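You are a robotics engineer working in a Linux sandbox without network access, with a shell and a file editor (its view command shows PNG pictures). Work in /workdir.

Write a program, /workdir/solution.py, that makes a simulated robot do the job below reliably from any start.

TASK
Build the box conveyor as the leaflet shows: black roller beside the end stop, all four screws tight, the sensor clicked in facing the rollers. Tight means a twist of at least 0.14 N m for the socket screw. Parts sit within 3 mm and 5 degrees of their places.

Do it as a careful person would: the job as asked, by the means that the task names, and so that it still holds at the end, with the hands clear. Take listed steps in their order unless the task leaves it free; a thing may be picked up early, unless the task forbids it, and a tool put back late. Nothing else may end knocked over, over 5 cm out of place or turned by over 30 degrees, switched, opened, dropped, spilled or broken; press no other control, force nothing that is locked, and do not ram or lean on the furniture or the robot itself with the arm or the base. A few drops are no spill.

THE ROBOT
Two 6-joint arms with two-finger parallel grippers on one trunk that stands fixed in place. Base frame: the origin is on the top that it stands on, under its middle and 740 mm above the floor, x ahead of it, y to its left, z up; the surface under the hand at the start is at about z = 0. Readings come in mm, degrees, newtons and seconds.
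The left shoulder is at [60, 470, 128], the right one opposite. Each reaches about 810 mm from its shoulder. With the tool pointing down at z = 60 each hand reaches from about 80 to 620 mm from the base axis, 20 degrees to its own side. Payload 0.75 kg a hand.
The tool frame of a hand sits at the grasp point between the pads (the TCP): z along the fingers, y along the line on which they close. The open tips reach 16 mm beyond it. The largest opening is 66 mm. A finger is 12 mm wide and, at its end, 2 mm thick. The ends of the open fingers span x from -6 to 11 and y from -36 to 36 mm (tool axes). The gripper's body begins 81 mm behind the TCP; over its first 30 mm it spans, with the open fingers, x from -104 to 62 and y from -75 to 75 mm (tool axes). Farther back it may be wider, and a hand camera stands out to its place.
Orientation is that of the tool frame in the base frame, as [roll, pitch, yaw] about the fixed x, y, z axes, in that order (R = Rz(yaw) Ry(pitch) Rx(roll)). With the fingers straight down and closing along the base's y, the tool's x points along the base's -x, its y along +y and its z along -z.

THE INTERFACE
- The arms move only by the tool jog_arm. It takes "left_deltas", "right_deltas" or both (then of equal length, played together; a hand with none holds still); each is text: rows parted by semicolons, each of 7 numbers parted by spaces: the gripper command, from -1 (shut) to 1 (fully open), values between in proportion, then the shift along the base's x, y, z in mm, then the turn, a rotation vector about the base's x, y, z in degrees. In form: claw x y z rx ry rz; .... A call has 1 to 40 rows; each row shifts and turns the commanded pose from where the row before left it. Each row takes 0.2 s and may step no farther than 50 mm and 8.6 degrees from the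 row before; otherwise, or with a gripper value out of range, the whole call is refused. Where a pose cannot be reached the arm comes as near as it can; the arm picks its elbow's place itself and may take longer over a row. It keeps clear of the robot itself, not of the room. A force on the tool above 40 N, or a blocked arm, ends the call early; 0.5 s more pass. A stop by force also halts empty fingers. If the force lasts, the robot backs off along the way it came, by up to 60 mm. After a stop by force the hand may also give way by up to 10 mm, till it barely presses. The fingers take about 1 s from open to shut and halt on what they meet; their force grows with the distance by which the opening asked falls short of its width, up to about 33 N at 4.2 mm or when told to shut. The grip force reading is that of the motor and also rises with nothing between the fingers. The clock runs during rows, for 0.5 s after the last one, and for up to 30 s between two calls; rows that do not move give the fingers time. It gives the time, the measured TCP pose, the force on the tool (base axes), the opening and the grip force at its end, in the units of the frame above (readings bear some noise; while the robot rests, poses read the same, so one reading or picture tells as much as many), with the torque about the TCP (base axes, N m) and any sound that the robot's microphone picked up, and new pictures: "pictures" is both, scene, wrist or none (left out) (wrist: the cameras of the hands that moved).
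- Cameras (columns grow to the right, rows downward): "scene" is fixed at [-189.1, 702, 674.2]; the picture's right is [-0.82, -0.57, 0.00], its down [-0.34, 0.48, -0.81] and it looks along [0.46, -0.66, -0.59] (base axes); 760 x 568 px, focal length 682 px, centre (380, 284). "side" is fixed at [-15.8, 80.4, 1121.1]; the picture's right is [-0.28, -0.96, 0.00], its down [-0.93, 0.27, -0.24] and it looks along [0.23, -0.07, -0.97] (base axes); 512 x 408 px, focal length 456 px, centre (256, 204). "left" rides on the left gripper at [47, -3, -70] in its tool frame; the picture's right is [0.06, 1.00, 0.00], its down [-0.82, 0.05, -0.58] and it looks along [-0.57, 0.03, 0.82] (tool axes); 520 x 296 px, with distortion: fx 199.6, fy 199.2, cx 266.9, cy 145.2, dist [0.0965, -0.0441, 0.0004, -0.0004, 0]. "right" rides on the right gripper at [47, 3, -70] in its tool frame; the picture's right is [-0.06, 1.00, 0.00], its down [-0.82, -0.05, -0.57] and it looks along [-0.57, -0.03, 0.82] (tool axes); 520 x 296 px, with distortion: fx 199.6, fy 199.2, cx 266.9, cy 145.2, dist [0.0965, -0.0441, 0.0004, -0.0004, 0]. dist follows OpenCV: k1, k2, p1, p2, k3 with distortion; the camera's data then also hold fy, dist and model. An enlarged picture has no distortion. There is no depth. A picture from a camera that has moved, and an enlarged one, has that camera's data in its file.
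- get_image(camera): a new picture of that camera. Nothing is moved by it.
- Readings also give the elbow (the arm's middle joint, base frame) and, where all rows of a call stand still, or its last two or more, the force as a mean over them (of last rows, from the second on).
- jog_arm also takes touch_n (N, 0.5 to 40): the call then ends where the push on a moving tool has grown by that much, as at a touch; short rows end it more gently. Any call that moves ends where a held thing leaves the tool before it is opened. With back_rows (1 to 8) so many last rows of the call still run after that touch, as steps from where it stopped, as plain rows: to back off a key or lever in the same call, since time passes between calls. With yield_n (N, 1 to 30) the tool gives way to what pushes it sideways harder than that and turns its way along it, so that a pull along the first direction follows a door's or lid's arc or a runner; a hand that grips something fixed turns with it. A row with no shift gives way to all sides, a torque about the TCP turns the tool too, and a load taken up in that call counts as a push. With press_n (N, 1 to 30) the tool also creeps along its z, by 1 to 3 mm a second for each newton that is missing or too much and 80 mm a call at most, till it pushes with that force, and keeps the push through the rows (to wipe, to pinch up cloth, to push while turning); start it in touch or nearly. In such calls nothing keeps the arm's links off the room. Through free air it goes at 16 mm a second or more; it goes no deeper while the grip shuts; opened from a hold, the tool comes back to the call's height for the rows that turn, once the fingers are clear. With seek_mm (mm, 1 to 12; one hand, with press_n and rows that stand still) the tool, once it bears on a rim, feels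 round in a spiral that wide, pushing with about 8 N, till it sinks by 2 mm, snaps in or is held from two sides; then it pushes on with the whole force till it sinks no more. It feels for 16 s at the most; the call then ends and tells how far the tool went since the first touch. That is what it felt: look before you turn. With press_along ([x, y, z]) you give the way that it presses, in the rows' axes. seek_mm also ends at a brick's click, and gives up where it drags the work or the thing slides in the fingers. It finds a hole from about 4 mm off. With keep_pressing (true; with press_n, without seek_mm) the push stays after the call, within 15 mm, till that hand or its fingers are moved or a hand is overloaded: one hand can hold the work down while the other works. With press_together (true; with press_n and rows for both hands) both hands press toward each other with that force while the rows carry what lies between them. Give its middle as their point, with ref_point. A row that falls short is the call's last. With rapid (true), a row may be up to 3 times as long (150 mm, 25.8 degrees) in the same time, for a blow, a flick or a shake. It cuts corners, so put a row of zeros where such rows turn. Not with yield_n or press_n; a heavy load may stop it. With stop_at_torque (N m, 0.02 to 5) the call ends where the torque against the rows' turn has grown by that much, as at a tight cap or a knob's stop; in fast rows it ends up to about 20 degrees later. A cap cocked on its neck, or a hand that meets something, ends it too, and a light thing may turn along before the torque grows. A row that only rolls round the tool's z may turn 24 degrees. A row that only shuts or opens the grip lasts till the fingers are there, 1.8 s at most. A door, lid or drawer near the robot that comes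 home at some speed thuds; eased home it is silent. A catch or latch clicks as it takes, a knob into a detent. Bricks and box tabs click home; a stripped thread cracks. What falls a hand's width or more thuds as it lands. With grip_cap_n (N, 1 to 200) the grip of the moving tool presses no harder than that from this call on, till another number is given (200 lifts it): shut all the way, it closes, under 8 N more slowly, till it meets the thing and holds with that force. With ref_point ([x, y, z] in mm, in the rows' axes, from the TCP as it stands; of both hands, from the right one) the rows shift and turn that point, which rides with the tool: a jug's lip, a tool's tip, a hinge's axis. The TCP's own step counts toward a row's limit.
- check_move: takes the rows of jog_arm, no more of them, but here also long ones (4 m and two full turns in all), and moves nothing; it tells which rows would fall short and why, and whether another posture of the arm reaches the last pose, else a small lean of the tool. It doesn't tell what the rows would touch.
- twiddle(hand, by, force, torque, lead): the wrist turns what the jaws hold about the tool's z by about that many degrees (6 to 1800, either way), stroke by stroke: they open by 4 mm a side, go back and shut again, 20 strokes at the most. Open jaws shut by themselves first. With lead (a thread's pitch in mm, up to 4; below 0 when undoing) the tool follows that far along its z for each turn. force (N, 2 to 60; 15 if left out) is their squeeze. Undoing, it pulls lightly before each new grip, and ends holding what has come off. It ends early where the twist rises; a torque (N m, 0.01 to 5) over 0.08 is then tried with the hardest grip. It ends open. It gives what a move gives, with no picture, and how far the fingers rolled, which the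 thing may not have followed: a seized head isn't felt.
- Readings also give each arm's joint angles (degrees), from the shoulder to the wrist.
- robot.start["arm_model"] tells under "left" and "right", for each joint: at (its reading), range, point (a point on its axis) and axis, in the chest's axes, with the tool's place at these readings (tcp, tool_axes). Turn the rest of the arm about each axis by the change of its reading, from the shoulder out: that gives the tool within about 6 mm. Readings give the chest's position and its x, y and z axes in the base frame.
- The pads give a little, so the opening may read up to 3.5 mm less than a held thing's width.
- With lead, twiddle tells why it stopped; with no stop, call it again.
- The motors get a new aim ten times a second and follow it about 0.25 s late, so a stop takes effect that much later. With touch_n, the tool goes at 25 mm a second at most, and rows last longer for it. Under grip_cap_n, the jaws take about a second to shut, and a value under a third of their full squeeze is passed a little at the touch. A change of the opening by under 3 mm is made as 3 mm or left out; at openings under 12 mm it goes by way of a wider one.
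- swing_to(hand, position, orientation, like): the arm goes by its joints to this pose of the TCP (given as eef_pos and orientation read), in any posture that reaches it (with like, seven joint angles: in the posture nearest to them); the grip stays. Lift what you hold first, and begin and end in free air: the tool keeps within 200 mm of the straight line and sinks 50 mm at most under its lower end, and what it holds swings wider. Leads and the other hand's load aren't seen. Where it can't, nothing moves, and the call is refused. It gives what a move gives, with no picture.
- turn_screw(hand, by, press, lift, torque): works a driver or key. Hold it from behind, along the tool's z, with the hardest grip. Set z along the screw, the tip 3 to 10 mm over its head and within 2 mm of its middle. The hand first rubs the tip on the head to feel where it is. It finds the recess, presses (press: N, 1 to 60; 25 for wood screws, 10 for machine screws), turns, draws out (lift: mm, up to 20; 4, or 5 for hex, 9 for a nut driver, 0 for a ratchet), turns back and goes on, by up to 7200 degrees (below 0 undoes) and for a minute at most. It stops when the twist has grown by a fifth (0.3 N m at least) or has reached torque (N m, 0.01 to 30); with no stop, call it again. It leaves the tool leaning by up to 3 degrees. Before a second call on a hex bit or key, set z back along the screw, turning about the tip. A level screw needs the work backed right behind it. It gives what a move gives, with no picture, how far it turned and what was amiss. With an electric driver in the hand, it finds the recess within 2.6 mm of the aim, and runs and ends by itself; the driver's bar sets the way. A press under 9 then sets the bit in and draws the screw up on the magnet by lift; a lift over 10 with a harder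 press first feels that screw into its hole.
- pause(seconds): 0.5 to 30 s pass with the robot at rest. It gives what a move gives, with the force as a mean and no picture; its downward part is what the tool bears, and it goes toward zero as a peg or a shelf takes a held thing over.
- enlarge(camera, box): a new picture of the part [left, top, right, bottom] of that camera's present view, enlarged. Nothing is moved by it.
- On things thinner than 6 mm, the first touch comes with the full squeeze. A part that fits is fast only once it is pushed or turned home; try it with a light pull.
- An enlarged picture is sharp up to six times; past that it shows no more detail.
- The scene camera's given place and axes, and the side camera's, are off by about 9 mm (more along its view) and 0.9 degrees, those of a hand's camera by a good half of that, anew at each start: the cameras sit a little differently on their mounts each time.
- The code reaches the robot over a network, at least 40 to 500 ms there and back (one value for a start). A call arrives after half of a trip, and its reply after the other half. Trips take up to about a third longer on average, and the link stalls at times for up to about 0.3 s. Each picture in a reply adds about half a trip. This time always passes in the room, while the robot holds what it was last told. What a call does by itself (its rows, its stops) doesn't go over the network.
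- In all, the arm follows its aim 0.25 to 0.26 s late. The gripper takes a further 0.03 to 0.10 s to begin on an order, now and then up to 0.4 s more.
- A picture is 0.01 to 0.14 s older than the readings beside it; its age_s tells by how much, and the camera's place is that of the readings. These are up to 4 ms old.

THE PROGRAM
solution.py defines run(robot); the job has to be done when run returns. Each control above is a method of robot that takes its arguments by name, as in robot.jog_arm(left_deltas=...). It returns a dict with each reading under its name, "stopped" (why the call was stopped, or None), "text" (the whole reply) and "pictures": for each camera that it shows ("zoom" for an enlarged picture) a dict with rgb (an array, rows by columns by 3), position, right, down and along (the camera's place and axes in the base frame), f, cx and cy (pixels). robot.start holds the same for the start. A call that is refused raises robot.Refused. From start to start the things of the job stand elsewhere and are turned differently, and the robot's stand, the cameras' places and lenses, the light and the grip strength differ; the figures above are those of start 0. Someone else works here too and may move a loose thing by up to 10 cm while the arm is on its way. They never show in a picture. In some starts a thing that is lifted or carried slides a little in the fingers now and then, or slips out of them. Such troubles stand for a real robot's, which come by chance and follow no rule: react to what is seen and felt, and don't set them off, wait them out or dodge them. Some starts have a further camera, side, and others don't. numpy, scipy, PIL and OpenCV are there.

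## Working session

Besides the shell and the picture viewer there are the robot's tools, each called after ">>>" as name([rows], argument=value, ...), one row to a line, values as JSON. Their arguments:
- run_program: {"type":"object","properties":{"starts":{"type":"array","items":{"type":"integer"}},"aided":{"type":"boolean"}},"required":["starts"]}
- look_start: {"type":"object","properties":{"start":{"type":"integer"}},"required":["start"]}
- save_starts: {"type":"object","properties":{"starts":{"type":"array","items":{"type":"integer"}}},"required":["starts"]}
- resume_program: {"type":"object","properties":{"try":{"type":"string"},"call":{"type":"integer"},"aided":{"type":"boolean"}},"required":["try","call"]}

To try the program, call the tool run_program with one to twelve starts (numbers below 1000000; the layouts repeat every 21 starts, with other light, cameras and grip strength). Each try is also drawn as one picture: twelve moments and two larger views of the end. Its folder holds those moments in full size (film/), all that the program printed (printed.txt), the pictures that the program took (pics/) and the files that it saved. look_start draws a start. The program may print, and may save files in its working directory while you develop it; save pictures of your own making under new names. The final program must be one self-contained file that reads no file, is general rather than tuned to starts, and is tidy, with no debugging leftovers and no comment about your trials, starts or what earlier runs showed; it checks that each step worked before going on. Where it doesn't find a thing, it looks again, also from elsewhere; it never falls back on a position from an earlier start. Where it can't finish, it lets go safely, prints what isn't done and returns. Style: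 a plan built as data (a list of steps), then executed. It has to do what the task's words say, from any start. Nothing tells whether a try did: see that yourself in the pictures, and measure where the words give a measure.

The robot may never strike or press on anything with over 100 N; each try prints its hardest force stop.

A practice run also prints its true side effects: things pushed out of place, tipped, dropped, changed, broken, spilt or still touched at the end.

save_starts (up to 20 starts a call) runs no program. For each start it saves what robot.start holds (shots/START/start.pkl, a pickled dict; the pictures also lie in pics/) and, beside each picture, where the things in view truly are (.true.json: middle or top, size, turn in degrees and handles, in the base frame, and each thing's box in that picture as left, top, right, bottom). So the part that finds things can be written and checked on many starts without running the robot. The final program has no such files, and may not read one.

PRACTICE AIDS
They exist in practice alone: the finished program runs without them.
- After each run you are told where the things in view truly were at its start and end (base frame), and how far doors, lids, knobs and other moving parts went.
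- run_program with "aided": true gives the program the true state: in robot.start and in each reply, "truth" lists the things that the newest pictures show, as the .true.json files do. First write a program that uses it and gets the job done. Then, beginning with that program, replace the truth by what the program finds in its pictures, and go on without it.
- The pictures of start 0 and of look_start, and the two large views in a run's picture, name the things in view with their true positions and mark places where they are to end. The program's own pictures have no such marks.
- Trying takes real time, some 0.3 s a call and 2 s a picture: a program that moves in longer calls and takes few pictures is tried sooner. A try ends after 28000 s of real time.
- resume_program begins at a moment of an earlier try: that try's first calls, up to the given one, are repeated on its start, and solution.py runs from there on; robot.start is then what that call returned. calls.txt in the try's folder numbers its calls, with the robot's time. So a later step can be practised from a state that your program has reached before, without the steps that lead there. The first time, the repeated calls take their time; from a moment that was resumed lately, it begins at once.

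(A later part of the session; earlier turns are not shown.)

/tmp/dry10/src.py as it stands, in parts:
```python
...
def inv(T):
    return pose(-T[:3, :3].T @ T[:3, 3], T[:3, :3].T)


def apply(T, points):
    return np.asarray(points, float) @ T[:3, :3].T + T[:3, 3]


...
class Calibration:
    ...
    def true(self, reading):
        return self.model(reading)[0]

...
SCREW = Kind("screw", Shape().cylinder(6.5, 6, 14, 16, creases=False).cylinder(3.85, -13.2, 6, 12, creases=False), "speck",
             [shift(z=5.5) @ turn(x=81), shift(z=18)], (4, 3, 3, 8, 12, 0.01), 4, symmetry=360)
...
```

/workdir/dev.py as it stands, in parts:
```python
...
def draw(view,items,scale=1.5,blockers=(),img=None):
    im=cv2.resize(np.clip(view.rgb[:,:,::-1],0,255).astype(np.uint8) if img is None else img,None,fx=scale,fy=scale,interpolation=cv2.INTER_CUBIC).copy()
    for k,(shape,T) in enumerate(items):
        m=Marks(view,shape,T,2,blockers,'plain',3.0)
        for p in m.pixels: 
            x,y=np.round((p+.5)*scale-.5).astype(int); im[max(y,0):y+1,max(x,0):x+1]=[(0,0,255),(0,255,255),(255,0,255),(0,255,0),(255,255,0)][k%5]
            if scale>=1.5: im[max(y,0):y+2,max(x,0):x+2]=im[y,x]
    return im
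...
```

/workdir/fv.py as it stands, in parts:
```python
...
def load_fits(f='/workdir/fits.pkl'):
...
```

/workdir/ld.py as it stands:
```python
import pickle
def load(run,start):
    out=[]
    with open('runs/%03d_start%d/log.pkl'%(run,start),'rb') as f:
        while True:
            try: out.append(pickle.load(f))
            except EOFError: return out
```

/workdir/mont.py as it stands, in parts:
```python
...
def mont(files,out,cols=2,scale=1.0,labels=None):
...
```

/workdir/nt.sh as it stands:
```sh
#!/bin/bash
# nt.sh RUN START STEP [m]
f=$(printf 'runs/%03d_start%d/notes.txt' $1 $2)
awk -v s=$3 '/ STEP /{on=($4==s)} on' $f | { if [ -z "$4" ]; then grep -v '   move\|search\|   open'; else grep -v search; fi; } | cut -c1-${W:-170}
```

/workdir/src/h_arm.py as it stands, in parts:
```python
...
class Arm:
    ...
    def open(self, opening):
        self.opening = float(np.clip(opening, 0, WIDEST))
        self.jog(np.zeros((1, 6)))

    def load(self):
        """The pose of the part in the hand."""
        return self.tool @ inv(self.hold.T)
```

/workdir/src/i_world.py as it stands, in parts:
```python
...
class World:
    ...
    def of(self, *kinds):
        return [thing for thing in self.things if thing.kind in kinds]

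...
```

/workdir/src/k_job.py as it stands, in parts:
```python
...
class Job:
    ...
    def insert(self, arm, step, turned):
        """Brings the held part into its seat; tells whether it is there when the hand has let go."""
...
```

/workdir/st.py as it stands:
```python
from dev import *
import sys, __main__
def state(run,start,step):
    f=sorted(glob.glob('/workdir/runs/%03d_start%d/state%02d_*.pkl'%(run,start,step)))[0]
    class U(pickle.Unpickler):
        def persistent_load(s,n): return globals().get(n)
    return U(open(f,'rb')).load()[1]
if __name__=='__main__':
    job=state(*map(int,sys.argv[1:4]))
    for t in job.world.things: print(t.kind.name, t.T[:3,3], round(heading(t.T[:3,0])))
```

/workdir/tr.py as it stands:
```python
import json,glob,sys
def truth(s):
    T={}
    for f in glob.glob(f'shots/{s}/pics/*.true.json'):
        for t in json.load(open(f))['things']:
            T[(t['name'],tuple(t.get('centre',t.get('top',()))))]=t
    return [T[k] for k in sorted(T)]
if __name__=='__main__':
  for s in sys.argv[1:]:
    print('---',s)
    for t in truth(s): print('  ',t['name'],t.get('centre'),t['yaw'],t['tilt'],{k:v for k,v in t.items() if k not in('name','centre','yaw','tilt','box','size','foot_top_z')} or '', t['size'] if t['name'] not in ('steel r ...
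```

```bash
cd /workdir && grep -v "   move\|   open\|search" runs/021_start10/notes.txt | sed 's/ fits fra.*//' | cut -c1-170 | head -120
```

```text
0 0s STEP 12 tighten screw 1
4 599s   gauge screw 4.03 truth [372.0, -90.0, 63.0, 0]
14 618s   stroke 0.00 0.03 truth [(62.0, -70.0)]
16 618s   gauge screw 2.88 truth [372.0, -90.0, 62.0, 0]
26 637s   stroke -0.05 0.03 truth [(61.0, 2.0)]
28 637s   gauge screw 2.00 truth [372.0, -90.0, 61.0, 0]
37 655s   stroke 0.06 0.11 truth [(60.0, 72.0)]
39 655s   gauge screw 0.95 truth [372.0, -90.0, 60.0, 0]
59 684s   stroke 0.11 0.07 0.08 0.09 0.10 0.05 -0.00 0.07 0.02 0.07 0.08 0.02 truth [(59.0, 136.0)]
61 684s   gauge screw 0.08 truth [372.0, -90.0, 59.0, 0]
80 712s   stroke 0.04 0.02 0.02 0.11 -0.01 0.02 0.06 0.06 0.02 0.06 0.12 0.19 truth [(58.0, -152.0)]
82 712s   gauge screw -0.84 truth [372.0, -90.0, 58.0, 0]
99 737s   stroke 0.08 0.09 0.09 0.14 0.16 0.30 0.25 0.25 0.15 truth [(58.0, -166.0)]
101 737s   gauge screw -0.86 truth [372.0, -90.0, 58.0, 0]
118 762s   stroke 0.09 0.04 0.12 0.16 0.16 0.11 0.24 0.21 0.14 truth [(58.0, -169.0)]
120 762s   gauge screw -0.71 truth [372.0, -90.0, 58.0, 0]
120 762s STEP 13 set screw 2
120 762s  plan right screw 184.3 -340.2 16.2 cost 15 tilt 46 hold 9 0 20 -0 -132 -0 open 28 spot False
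125 777s   confirm True screw 187.4 -341.1 17.2 err 1.4 -0.1 -0.8 fits scr:0.87/95/1.0
128 780s   confirm True screw 188.0 -341.5 17.2 err 2.0 -0.5 -0.8 fits scr:0.86/109/1.0
135 795s   measure True seat -1.7 -0.0 36.7 ends 0.2 -0.3 -0.0 hold 10.8 0.0 20.2 -0.4 -133.4 -0.9 err 0.1 3.6 -1.3 0.86/102 fra:0.83/296/1.0
138 797s   measure True seat 1.9 -0.7 15.1 ends -0.1 0.0 -0.0 hold 12.2 -0.5 20.3 -0.5 -132.6 -0.8 err 0.4 3.0 -0.8 0.85/108 fra:0.81/331/1.0
148 816s   measure True seat 1.2 -2.3 44.6 ends 0.2 0.1 -0.0 hold 11.0 0.2 16.9 -0.2 -132.8 -0.0 err -1.1 0.9 -0.4 0.82/106 fra:0.84/256/1.0
151 822s   measure True seat -1.5 1.1 15.0 ends 0.1 -0.1 -0.0 hold 10.8 0.3 19.7 -0.4 -133.7 -0.4 err 0.3 2.6 -1.0 0.85/104 fra:0.82/337/1.0
161 841s   measure True seat 2.0 -0.4 39.5 ends 1.2 -0.6 -0.1 hold 11.4 0.2 18.3 -0.3 -141.9 -0.0 err -0.1 2.1 -2.5 0.77/99 fra:0.84/284/1.0
164 844s   measure True seat 0.3 -0.1 16.6 ends -0.1 0.1 -0.0 hold 11.7 -0.1 18.3 -0.4 -140.9 0.1 err 0.2 1.7 -1.4 0.81/99 fra:0.82/318/1.0
173 860s   measure True seat -1.0 0.1 14.3 ends -2.6 1.6 -0.5 hold 10.1 -0.0 20.4 -0.4 -123.1 0.9 err 1.2 4.9 -2.7 0.76/169 fra:0.79/320/1.0
176 872s   measure True tool 111.4 -43.9 65.2 hold 9.9 0.2 20.3 -0.8 -125.3 0.8 err -0.4 0.7 -5.1 0.74/167 fra:0.83/88/1.0
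183 880s   confirm True screw 103.5 -61.3 5.7 err -0.5 0.7 0.7 fits scr:0.80/167/0.9
183 880s  plan left screw 103.5 -61.3 5.7 cost 9 tilt 40 hold 8 0 21 -0 -140 -0 open 28 spot False
188 895s   confirm True screw 103.2 -62.1 5.4 err -0.8 -0.1 0.4 fits scr:0.87/149/1.0
191 898s   confirm True screw 103.2 -62.5 4.8 err -0.8 -0.5 -0.2 fits scr:0.84/165/0.9
200 918s   measure True seat -0.7 1.3 34.6 ends 0.1 -0.0 -0.0 hold 7.0 -0.0 21.2 -0.1 -139.6 -0.4 err -1.6 -1.4 0.7 0.83/99 fra:0.85/898/1.0
203 920s   measure True seat 0.7 -0.6 17.9 ends -0.2 0.1 -0.0 hold 5.8 0.2 22.3 0.1 -140.9 0.2 err -2.5 -1.9 0.0 0.87/96 fra:0.84/875/1.0
210 927s   measure True seat 0.4 0.7 0.0 ends 0.4 -0.7 -0.0 hold 6.5 0.2 20.9 -0.1 -136.3 -0.1 err -0.1 -0.6 0.1 0.76/47 fra:0.84/700/1.0
215 933s    home 0.86 89 0.5 0.1 -0.0 0.2 0.2 0.0 score 28 -10
215 933s STEP 14 tighten screw 2
220 948s   gauge screw 4.34 truth [372.0, 160.0, 63.0, 0]
229 966s   stroke 0.01 0.01 truth [(62.0, -95.0)]
231 966s   gauge screw 3.49 truth [372.0, 160.0, 62.0, 0]
241 985s   stroke 0.03 0.04 truth [(61.0, -27.0)]
243 985s   gauge screw 2.86 truth [372.0, 160.0, 61.0, 0]
253 1004s   stroke -0.01 0.06 truth [(60.0, 42.0)]
255 1004s   gauge screw 2.27 truth [372.0, 160.0, 60.0, 0]
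265 1024s   stroke 0.01 0.06 truth [(59.0, 113.0)]
267 1024s   gauge screw 0.84 truth [372.0, 160.0, 59.0, 0]
280 1043s   stroke 0.07 0.05 0.07 0.08 0.18 truth [(59.0, 0.0)]
282 1043s   gauge screw 0.48 truth [372.0, 160.0, 59.0, 0]
299 1068s   stroke 0.19 0.18 0.15 0.17 0.14 0.15 0.13 0.17 0.14 truth [(58.0, -70.0)]
301 1068s   gauge screw 0.07 truth [372.0, 160.0, 58.0, 0]
316 1090s   stroke 0.05 0.16 0.12 0.15 0.10 0.10 0.15 0.14 0.14 truth [(58.0, -132.0)]
318 1090s   gauge screw -0.15 truth [372.0, 160.0, 58.0, 0]
334 1115s   stroke 0.14 0.08 0.06 0.13 0.18 0.18 0.20 0.19 0.11 truth [(58.0, -175.0)]
336 1115s   gauge screw -0.30 truth [372.0, 160.0, 58.0, 0]
336 1115s STEP 15 set screw 3
336 1115s  plan right screw 167.5 -307.1 15.7 cost 3 tilt 5 hold 2 0 23 -0 -180 -0 open 28 spot False
341 1128s   confirm True screw 168.9 -307.6 15.5 err -0.1 0.4 -2.5 fits scr:0.84/85/0.9
344 1130s   confirm True screw 168.9 -307.6 15.7 err -0.1 0.4 -2.3 fits scr:0.80/100/0.9
353 1143s   measure True seat 0.7 -1.3 35.7 ends 0.4 0.0 -0.0 hold 1.0 0.2 22.3 -0.0 177.2 0.9 err -0.7 1.3 -2.1 0.81/79 fra:0.83/412/1.0
356 1146s   measure True seat 2.1 -0.9 17.9 ends -0.1 -0.0 -0.0 hold 1.1 0.1 23.0 -0.2 177.5 1.1 err -0.4 0.9 -2.0 0.81/71 fra:0.84/366/1.0
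363 1153s   measure True seat -0.3 0.1 -0.9 ends -0.3 -0.0 -0.0 hold 0.4 0.4 21.9 -0.0 179.5 -0.0 err -0.4 0.3 -0.7 0.81/41 fra:0.85/340/1.0
368 1158s    home 0.87 86 -0.1 -0.2 -0.0 -0.0 -0.1 -0.0 score 28 -18
368 1158s STEP 16 tighten screw 3
372 1165s   gauge screw 3.82 truth [234.0, -90.0, 63.0, 0]
382 1184s   stroke 0.06 0.02 truth [(62.0, 59.0)]
384 1184s   gauge screw 2.75 truth [234.0, -90.0, 62.0, 0]
393 1202s   stroke -0.01 -0.02 truth [(61.0, 130.0)]
395 1202s   gauge screw 2.07 truth [234.0, -90.0, 61.0, 0]
405 1220s   stroke -0.05 0.04 truth [(60.0, -159.0)]
407 1220s   gauge screw 1.07 truth [234.0, -90.0, 60.0, 0]
416 1237s   stroke -0.02 0.05 truth [(59.0, -98.0)]
418 1237s   gauge screw -0.12 truth [234.0, -90.0, 59.0, 0]
437 1265s   stroke 0.06 0.12 0.06 0.00 0.02 -0.00 0.01 0.01 0.01 0.08 0.13 0.22 truth [(58.0, -32.0)]
439 1265s   gauge screw -1.22 truth [234.0, -90.0, 58.0, 0]
456 1290s   stroke 0.07 0.12 0.15 0.12 0.09 0.16 0.16 0.19 0.20 truth [(58.0, -47.0)]
458 1290s   gauge screw -1.29 truth [234.0, -90.0, 58.0, 0]
475 1314s   stroke 0.18 0.21 0.22 0.10 0.08 0.23 0.14 0.09 0.21 truth [(58.0, -54.0)]
477 1314s   gauge screw -1.15 truth [234.0, -90.0, 58.0, 0]
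477 1314s STEP 17 set screw 4
477 1314s !! set screw 4: no hand can get hold of the screw
478 1318s !! set screw 4: no hand can get hold of the screw
478 1318s !! set screw 4: no hand can get hold of the screw
478 1318s !! set screw 4: no hand can get hold of the screw
478 1318s !! set screw 4: no hand can get hold of the screw
478 1318s !! set screw 4: no hand can get hold of the screw
478 1318s !! set screw 4: no hand can get hold of the screw
478 1318s !! set screw 4: no hand can get hold of the screw
478 1318s !! set screw 4: no hand can get hold of the screw
478 1318s !! set screw 4: no hand can get hold of the screw
478 1318s !! set screw 4: no hand can get hold of the screw
478 1318s !! set screw 4: no hand can get hold of the screw
478 1318s !! set screw 4: no hand can get hold of the screw
478 1318s !! set screw 4: no hand can get hold of the screw
478 1318s !! set screw 4: no hand can get hold of the screw
478 1318s !! set screw 4: no hand can get hold of the screw
478 1318s !! set screw 4: no hand can get hold of the screw
478 1318s !! set screw 4: no hand can get hold of the screw
478 1318s !! set screw 4: no hand can get hold of the screw
478 1318s !! set screw 4: no hand can get hold of the screw
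```

```bash
cd /workdir && cat > t6.py <<'E'
from st import *
job=state(21,10,17); w=job.world
t=w.of(SCREW)[0]; L=inv(w.frame.T)@t.T
print(L[:3,3], L[:3,2], 'head',apply(L,10*Z),'tip',apply(L,-13*Z))
E
python3 t6.py; python3 - <<'E'
import sys; sys.path.insert(0,'/workdir')
from fv import *
F=load_fits('/tmp/s10.pkl')
ims=[]
for o in [f for f in F if f['call'] in (412,599)][::2]:
    for v in o['views']:
        img=np.clip(255*(np.clip(v.rgb[...,::-1],0,255)/255)**0.7,0,255).astype(np.uint8)
        ims.append(draw(v,[(o['shape'],o['guess'])],1,o['blockers'],img))
mont(ims,'/workdir/v/a.png',2,1)
E
python3 tr.py 1 2 | head -0; python3 - <<'E'
import json,glob,numpy as np
for s in range(20):
    fs=glob.glob(f'/workdir/shots/{s}/**/*.true.json',recursive=True)
    T={}
    for f in fs:
        d=json.load(open(f)); d=d if isinstance(d,list) else d.get('things',d.get('truth'))
        for t in d:
            if 'centre' in t: T[(t['name'],tuple(t['centre']))]=t
    fr=[t for t in T.values() if 'frame' in t['name']]
    print(s,[ (t['name'][:5],t['centre'],t['yaw']) for t in fr],[(t['centre'],t['yaw'],t['tilt']) for t in T.values() if t['name']=='socket screw' and t['tilt']>5])
E
```

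```text
[211.35 -18.38   5.76] [-0.57 -0.81  0.16] head [205.7  -26.48   7.33] tip [218.7   -7.85   3.72]
0 [] [([107.0, -245.0, 5.0], -143.0, 81), ([242.0, -274.0, 5.0], -145.0, 81)]
1 [] [([258.0, -409.0, 5.0], -92.0, 81)]
2 [] [([199.0, -409.0, 5.0], 126.0, 81), ([213.0, -556.0, 5.0], 161.0, 80)]
3 [] [([425.0, -259.0, 5.0], 20.0, 81), ([368.0, -248.0, 5.0], 12.0, 81)]
4 [] [([303.0, -247.0, 5.0], 133.0, 80), ([365.0, -303.0, 10.0], -52.0, 108)]
5 [] [([282.0, -408.0, 5.0], 151.0, 81), ([276.0, -505.0, 5.0], 2.0, 80)]
6 [] [([244.0, -301.0, 5.0], -121.0, 81), ([235.0, -338.0, 10.0], 76.0, 107)]
7 [] [([323.0, -483.0, 5.0], 60.0, 81)]
8 [] [([258.0, -458.0, 5.0], 140.0, 81)]
9 [] [([151.0, -152.0, 5.0], -94.0, 81), ([214.0, -376.0, 5.0], 52.0, 80)]
10 [] [([284.0, -177.0, 5.0], -141.0, 81)]
11 [] [([89.0, -318.0, 5.0], 150.0, 81), ([197.0, -560.0, 5.0], -88.0, 81)]
12 [] [([346.0, -348.0, 5.0], -102.0, 81)]
13 [] [([304.0, -136.0, 11.0], 34.0, 81), ([186.0, -126.0, 5.0], 119.0, 81)]
14 [] [([330.0, -265.0, 11.0], -31.0, 112), ([177.0, -399.0, 5.0], -170.0, 81), ([215.0, -505.0, 5.0], -175.0, 81)]
15 [] []
16 [] [([276.0, -249.0, 5.0], -171.0, 81)]
17 [] [([197.0, -510.0, 5.0], 103.0, 81)]
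18 [] [([211.0, -313.0, 5.0], -40.0, 81), ([212.0, -531.0, 5.0], 61.0, 80)]
19 [] [([264.0, -181.0, 5.0], -172.0, 81)]Exception ignored on flushing sys.stdout:
BrokenPipeError: [Errno 32] Broken pipe
```

View /workdir/v/a.png

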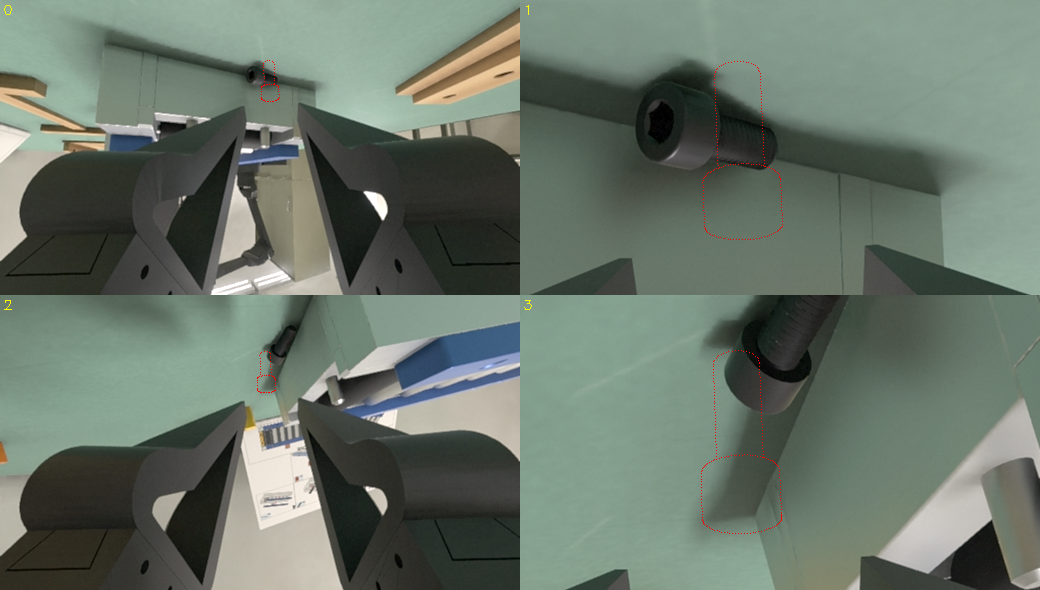

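```bash
cd /workdir && W=150 ./nt.sh 21 10 13 m | sed -n 12,50p; python3 - <<'E'
from ld import load
log=load(21,10); last=None
for c,(n,k,r) in enumerate(log):
    if not 134<c<175: continue
    t=[(t['centre'],t['tilt']) for t in r.get('truth',[]) if t['name']=='socket screw' and t['centre'][1]>100]
    if t and t!=last: print(c,t,end='; '); last=t
print(log[140][2]['right_joint angles'])
E
```

```text
133 795s    move r seat -0.5 1.4 38.3 ends 0.0 -0.0 -0.0 miss 1.4 0.5 2.2 F 1 3 5 
135 795s   measure True seat -1.7 -0.0 36.7 ends 0.2 -0.3 -0.0 hold 10.8 0.0 20.2 -0.4 -133.4 -0.9 err 0.1 3.6 -1.3 0.86/102 fra:0.83/296/1.0
136 797s    move r seat 0.9 -0.9 16.8 ends 0.0 0.0 -0.0 miss -1.0 -1.0 -1.3 F -4 -7 3 
138 797s   measure True seat 1.9 -0.7 15.1 ends -0.1 0.0 -0.0 hold 12.2 -0.5 20.3 -0.5 -132.6 -0.8 err 0.4 3.0 -0.8 0.85/108 fra:0.81/331/1.0
139 800s    move r seat 0.5 -1.6 13.9 ends -0.1 0.0 -0.0 miss -1.5 -0.3 -3.0 F -10 -20 -0 
140 801s    move r seat -0.9 1.2 24.4 ends 0.1 -0.1 -0.0 miss 0.8 0.8 7.4 F 5 13 -5 
141 803s    move r seat -0.1 0.5 15.7 ends -0.0 -0.0 -0.0 miss 0.4 0.2 -0.3 F -11 -23 -1 
142 804s    move r seat -1.0 1.4 10.9 ends 0.1 -0.0 -0.0 miss 1.2 0.9 3.8 F 1 4 7 
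143 809s    move r seat 0.7 1.0 11.7 ends 0.1 -0.1 -0.0 miss 0.7 -0.8 4.6 F -9 -20 3 
144 813s    move r seat 0.0 -0.0 11.6 ends 0.1 -0.1 -0.0 miss -0.4 -0.1 4.6 F -10 -21 3 
145 814s    move r seat -0.4 -0.6 25.7 ends 0.0 -0.0 -0.0 miss -0.8 0.4 1.8 F 0 2 -8 
146 816s    move r seat 0.1 -0.9 40.6 ends 0.1 -0.0 -0.0 miss -1.0 -0.2 4.5 F 4 8 -6 
148 816s   measure True seat 1.2 -2.3 44.6 ends 0.2 0.1 -0.0 hold 11.0 0.2 16.9 -0.2 -132.8 -0.0 err -1.1 0.9 -0.4 0.82/106 fra:0.84/256/1.0
149 822s    move r seat 0.4 0.3 17.0 ends 0.0 0.0 -0.0 miss 0.2 -0.4 -1.0 F 1 3 5 
151 822s   measure True seat -1.5 1.1 15.0 ends 0.1 -0.1 -0.0 hold 10.8 0.3 19.7 -0.4 -133.7 -0.4 err 0.3 2.6 -1.0 0.85/104 fra:0.82/337/1.0
152 825s    move r seat -0.8 -0.3 19.7 ends 0.0 -0.0 -0.0 miss -0.5 0.8 2.7 F 0 2 -8 
153 826s    move r seat 0.3 0.5 17.0 ends 0.0 0.0 -0.0 miss 0.5 -0.3 -0.1 F -7 -16 1 
154 828s    move r seat 0.5 -0.3 14.8 ends -0.1 -0.0 -0.0 miss -0.4 -0.3 -1.1 F -8 -21 -0 
155 829s    move r seat -1.9 0.5 13.0 ends 0.1 -0.1 -0.0 miss 0.1 1.6 5.9 F 5 12 10 
156 833s    move r seat -0.6 1.2 12.9 ends 0.0 -0.1 -0.0 miss 1.1 0.5 5.9 F -5 -13 4 
157 838s    move r seat -0.2 2.2 13.1 ends 0.1 -0.1 -0.0 miss 2.0 0.0 6.0 F -8 -24 3 
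158 839s    move r seat -0.4 -0.5 27.9 ends 0.0 -0.0 -0.0 miss -0.6 0.4 3.9 F 0 1 -8 
159 841s    move r seat 0.6 0.2 38.9 ends 0.0 0.0 -0.0 miss 0.3 -0.6 2.9 F -0 1 -8 
161 841s   measure True seat 2.0 -0.4 39.5 ends 1.2 -0.6 -0.1 hold 11.4 0.2 18.3 -0.3 -141.9 -0.0 err -0.1 2.1 -2.5 0.77/99 fra:0.84/284/1.0
162 844s    move r seat 0.2 -0.1 16.8 ends -0.0 0.0 -0.0 miss -0.1 -0.2 -1.2 F -7 -18 0 
164 844s   measure True seat 0.3 -0.1 16.6 ends -0.1 0.1 -0.0 hold 11.7 -0.1 18.3 -0.4 -140.9 0.1 err 0.2 1.7 -1.4 0.81/99 fra:0.82/318/1.0
165 846s    move r seat 0.3 -2.0 20.4 ends 0.0 -0.0 -0.0 miss -2.0 -0.3 3.4 F 15 34 1 
166 848s    move r seat 1.9 0.8 16.3 ends -0.0 -0.0 -0.0 miss 0.7 -1.8 -0.7 F -12 -27 -2 
167 849s    move r seat 0.7 0.3 13.8 ends -0.1 -0.0 -0.0 miss 0.3 -0.6 -2.1 F -8 -19 0 
168 851s    move r seat -0.9 0.1 12.8 ends 0.1 -0.1 -0.0 miss -0.1 0.8 5.8 F 15 33 1 
169 855s    move r seat -0.4 1.0 12.6 ends 0.1 -0.0 -0.0 miss 0.7 0.2 5.6 F -10 -24 0 
170 859s    move r seat -1.1 -0.2 13.0 ends 0.1 -0.0 -0.0 miss -0.4 0.9 6.0 F -12 -26 0 
171 860s    move r seat 1.0 -1.2 14.8 ends -0.1 0.0 -0.0 miss -1.2 -0.9 -9.2 F -10 -23 -4 
173 860s   measure True seat -1.0 0.1 14.3 ends -2.6 1.6 -0.5 hold 10.1 -0.0 20.4 -0.4 -123.1 0.9 err 1.2 4.9 -2.7 0.76/169 fra:0.79/320/1.0
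174 872s    move r tool 111.7 -43.6 64.9 miss 1.5 -0.7 -0.6 F 0 2 6 
176 872s   measure True tool 111.4 -43.9 65.2 hold 9.9 0.2 20.3 -0.8 -125.3 0.8 err -0.4 0.7 -5.1 0.74/167 fra:0.83/88/1.0
177 875s    move r tool 110.2 -42.6 27.6 miss -0.3 0.1 -0.2 F 0 3 4 
178 876s    move r tool 109.6 -43.9 15.4 miss -0.9 -1.2 -1.3 F 0 -6 3 
179 878s    open r 28 gap 27.4
135 [([371.0, 158.0, 101.0], 1)]; 136 [([370.0, 156.0, 81.0], 2)]; 137 [([370.0, 155.0, 79.0], 3)]; 139 [([369.0, 157.0, 80.0], 2)]; 140 [([372.0, 158.0, 91.0], 1)]; 141 [([371.0, 158.0, 82.0], 2)]; 142 [([372.0, 158.0, 77.0], 1)]; 143 [([372.0, 157.0, 78.0], 1)]; 144 [([371.0, 158.0, 78.0], 0)]; 145 [([370.0, 158.0, 92.0], 1)]; 146 [([370.0, 158.0, 107.0], 1)]; 147 [([370.0, 158.0, 108.0], 1)]; 149 [([372.0, 159.0, 80.0], 1)]; 150 [([372.0, 159.0, 79.0], 1)]; 152 [([371.0, 158.0, 84.0], 2)]; 153 [([371.0, 157.0, 82.0], 2)]; 154 [([370.0, 157.0, 80.0], 2)]; 155 [([371.0, 158.0, 78.0], 5)]; 156 [([371.0, 157.0, 78.0], 5)]; 157 [([373.0, 157.0, 78.0], 5)]; 158 [([370.0, 157.0, 93.0], 5)]; 159 [([371.0, 156.0, 104.0], 6)]; 160 [([371.0, 156.0, 104.0], 5)]; 161 [([371.0, 156.0, 105.0], 5)]; 162 [([371.0, 158.0, 81.0], 14)]; 165 [([369.0, 158.0, 85.0], 13)]; 166 [([372.0, 157.0, 81.0], 13)]; 167 [([371.0, 158.0, 78.0], 13)]; 168 [([371.0, 159.0, 78.0], 15)]; 169 [([372.0, 158.0, 78.0], 17)]; 170 [([370.0, 159.0, 78.0], 18)]; 171 [([369.0, 156.0, 80.0], 19)]; 173 [([370.0, 156.0, 80.0], 19)]; [63.2, 45.9, 0.0, 54.5, 7.2, 32.1, -14.0]
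```

```bash
cd /workdir; wc -l head.py src/*.py; cat mk.sh; cat head.py; cat src/a_geom.py src/b_shape.py
```

```text
   12 head.py
   80 src/a_geom.py
  121 src/b_shape.py
  211 src/c_view.py
   72 src/d_links.py
   89 src/e_belief.py
  160 src/f_parts.py
   98 src/g_eye.py
  152 src/h_arm.py
  246 src/i_world.py
  180 src/j_plan.py
  398 src/k_job.py
 1819 total
#!/bin/bash
# mk.sh [RUN START STEP [STOP [extra.py]]] : resume from the saved state before STEP;  mk.sh - - - STOP
cd /workdir
R=""; if [ -n "$1" ] && [ "$1" != "-" ]; then R=$(ls /workdir/runs/$(printf '%03d' $1)_start$2/state$(printf '%02d' $3)_*.pkl | head -1); echo $R; fi
(cat head.py; for f in src/*.py; do cat $f; echo; echo; done; cat rec.py; sed "s#RESUMEPATH#$R#; s#STOPAT#${4:-99}#" body.py; [ -n "$5" ] && cat $5) > solution.py; python3 -m py_compile solution.py
"""Builds the box conveyor: finds the parts with the hand cameras, then works through PLAN and checks every step."""
from itertools import product

import cv2
import numpy as np
from scipy.linalg import block_diag
from scipy.spatial.transform import Rotation

RAD = np.pi / 180
X, Y, Z = np.eye(3)


# ---------------------------------------------------------------- poses


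def rot(vector):
    """Rotation matrix of a rotation vector in degrees."""
    return cv2.Rodrigues(np.radians(np.asarray(vector, float)))[0]


def rotvec(matrix):
    return Rotation.from_matrix(matrix).as_rotvec(degrees=True)


def pose(place=(0, 0, 0), axes=None):
    T = np.eye(4)
    T[:3, 3] = place
    if axes is not None:
        T[:3, :3] = axes
    return T


def shift(x=0.0, y=0.0, z=0.0):
    return pose((x, y, z))


def turn(x=0.0, y=0.0, z=0.0):
    return pose(axes=rot((x, y, z)))


def inv(T):
    return pose(-T[:3, :3].T @ T[:3, 3], T[:3, :3].T)


def apply(T, points):
    return np.asarray(points, float) @ T[:3, :3].T + T[:3, 3]


def unit(v):
    return np.asarray(v, float) / (np.linalg.norm(v, axis=-1, keepdims=True) + 1e-12)


def twist(d):
    """The pose of a small step: three shifts in mm, three turns in degrees."""
    return pose(d[:3], rot(d[3:]))


def untwist(T):
    return np.r_[T[:3, 3], rotvec(T[:3, :3])]


def gap_to(T, goal):
    """Shift and turn, in base axes, that take pose T to the goal."""
    return np.r_[goal[:3, 3] - T[:3, 3], rotvec(goal[:3, :3] @ T[:3, :3].T)]


def moved(T, d):
    return pose(T[:3, 3] + d[:3], rot(d[3:]) @ T[:3, :3])


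def raised(T, dz):
    return shift(z=dz) @ T


def adjoint(T):
    """Carries a step given in T's own axes over to the axes that T is given in."""
    A = np.zeros((6, 6))
    A[:3, :3] = A[3:, 3:] = T[:3, :3]
    A[:3, 3:] = np.cross(T[:3, 3], T[:3, :3].T).T * RAD
    return A


def heading(v):
    return float(np.degrees(np.arctan2(v[1], v[0])))


def wrap(angle, period=360.0):
    return (angle + period / 2) % period - period / 2


def spread(*sigmas):
    return np.diag(np.square(np.asarray(sigmas, float)))
# ---------------------------------------------------------------- shapes


def rectangle(xs, ys):
    (x0, x1), (y0, y1) = sorted(xs), sorted(ys)
    return [(x0, y0), (x1, y0), (x1, y1), (x0, y1)]


class Shape:
    """Convex solids, the edges that they may show in a picture, and by how many mm their outline may seem to swell."""

    def __init__(self, fuzz=0.12):
        self.solids, self.rows, self.fuzz = [], [], fuzz

    def edge(self, a, b, normal_1, normal_2, crease=True, weight=1.0):
        self.rows.append(np.r_[a, b, normal_1, normal_2, float(crease), weight])

    def ring(self, centre, radius, normal=(0, 0, 1), weight=1.0, sides=16):
        """The rim of a hole in a face."""
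        n = unit(normal)
        a = unit(np.cross(n, (0.6, 0.8, 0.0) if abs(n[2]) > 0.5 else (0, 0, 1)))
        angles = np.arange(sides + 1) * 2 * np.pi / sides
        rim = centre + radius * 1.013 * (np.outer(np.cos(angles), a) + np.outer(np.sin(angles), np.cross(n, a)))
        for p, q in zip(rim, rim[1:]):
            self.edge(p, q, n, n, weight=weight)
        return self

    def prism(self, outline, low, high, T=np.eye(4), weight=1.0, creases=True, upper=None):
        """A convex outline (anticlockwise) drawn out along z; it may taper to an upper outline."""
        foot, top = (apply(T, np.c_[o, np.full(len(o), z)]) for o, z in ((outline, low), (outline if upper is None else upper, high)))
        normals, up = unit(np.cross(np.roll(foot, -1, 0) - foot, top - foot)), T[:3, 2]
        planes = np.vstack([np.c_[normals, -(normals * foot).sum(1)], np.r_[up, -up @ top[0]], np.r_[-up, up @ foot[0]]])
        self.solids.append((planes, np.vstack([foot, top])))
        for i in range(len(foot) if weight else 0):
            j = (i + 1) % len(foot)
            self.edge(foot[i], top[i], normals[i - 1], normals[i], creases and normals[i - 1] @ normals[i] < 0.5, weight)
            self.edge(top[i], top[j], up, normals[i], creases, weight)
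            self.edge(foot[i], foot[j], -up, normals[i], creases, weight)
        return self

    def box(self, xs, ys, zs, corner=0.0, **how):
        (x0, x1), (y0, y1), c = sorted(xs), sorted(ys), corner
        outline = rectangle(xs, ys)
        if c:
            centres = [(x0 + c, y0 + c), (x1 - c, y0 + c), (x1 - c, y1 - c), (x0 + c, y1 - c)]
            outline = [(x + c * np.cos(a), y + c * np.sin(a)) for k, (x, y) in enumerate(centres)
                       for a in np.radians(180 + 90 * k + np.array([0, 30, 60, 90]))]
        return self.prism(outline, *zs, **how)

    def cylinder(self, radius, low, high, sides=24, **how):
        angles = np.arange(sides) * 2 * np.pi / sides
        radius = radius * 2 / (1 + np.cos(np.pi / sides))
        return self.prism(radius * np.c_[np.cos(angles), np.sin(angles)], low, high, **how)

    def join(self, other, T, edges=True):
        """Takes in another shape at a pose."""
        self.solids += other.placed(T)
        for row in other.rows if edges else ():
            self.rows.append(np.r_[apply(T, row[:6].reshape(2, 3)).ravel(), (row[6:12].reshape(2, 3) @ T[:3, :3].T).ravel(), row[12:]])
        return self

    def placed(self, T):
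        """The solids (planes and corners) at a pose."""
        back = inv(T)
        return [(planes @ back, apply(T, corners)) for planes, corners in self.solids]

    def outline(self, view, T, spacing):
        """Points on the edges that face the camera: places, directions, weights, outward normals."""
        rows = np.array(self.rows)
        eye = apply(inv(T), view.T[:3, 3])
        sight = unit(eye - (rows[:, 0:3] + rows[:, 3:6]) / 2)
        first, second = (sight * rows[:, 6:9]).sum(1) > 0, (sight * rows[:, 9:12]).sum(1) > 0
        keep = (first != second) | (first & second & (rows[:, 12] > 0))
        rows, rim = rows[keep], (first != second)[keep]
        a, b = rows[:, 0:3], rows[:, 3:6]
        length = np.linalg.norm(b - a, axis=1)
        along = unit(b - a)
        nearest = a + along * np.clip(((eye - a) * along).sum(1), 0, length)[:, None]
        pixels = length * view.f / np.maximum(np.linalg.norm(nearest - eye, axis=1), 30)
        counts = np.clip(np.ceil(pixels / spacing), 1, 200).astype(int)
        index = np.repeat(np.arange(len(rows)), counts)
        part = (np.arange(len(index)) - np.repeat(np.cumsum(counts) - counts, counts) + 0.5) / counts[index]
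        points = a[index] + (b - a)[index] * part[:, None]
        steps = ((b - a) / counts[:, None])[index]
        outward = (rows[:, 6:9] + rows[:, 9:12]) * rim[:, None]
        return points, steps, rows[index, 13], outward[index]


def hidden(eye, points, solids, slack=1.0):
    """Which of the points lie behind one of the solids, seen from the eye."""
    rays = points - eye
    length = np.linalg.norm(rays, axis=1)
    result = np.zeros(len(points), bool)
    for planes, corners in solids:
        middle = corners.mean(0)
        radius = np.linalg.norm(corners - middle, axis=1).max()
        towards = middle - eye
        reach = rays @ towards / length
        near = np.flatnonzero(~result & (towards @ towards - reach ** 2 < radius ** 2) & (reach - radius < length))
        if not len(near):
            continue
        start = planes[:, :3] @ eye + planes[:, 3] + 0.12
        rate = rays[near] @ planes[:, :3].T
        cross = -start / np.where(np.abs(rate) < 1e-9, 1e-9, rate)
        enter = np.where(rate < 0, cross, 0.0).max(1)
        leave = np.where(rate >= 0, cross, 1.0).min(1)
        result[near] = (enter < leave) & (enter < 1 - slack / length[near])
    return result


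def clearances(centres, radii, solids, far=20.0):
    """For each set of balls, how far it stays from each of the solids (at most far)."""
    result = np.full((len(centres), len(solids)), far)
    radii = np.broadcast_to(radii, centres.shape[:2])
    low, high = (centres - radii[..., None] - far).min(1), (centres + radii[..., None] + far).max(1)
    for k, (planes, corners) in enumerate(solids):
        near = ((high > corners.min(0)) & (low < corners.max(0))).all(1)
        if near.any():
            distance = (centres[near] @ planes[:, :3].T + planes[:, 3]).max(2) - radii[near]
            result[near, k] = np.minimum(distance.min(1), far)
    return result
```

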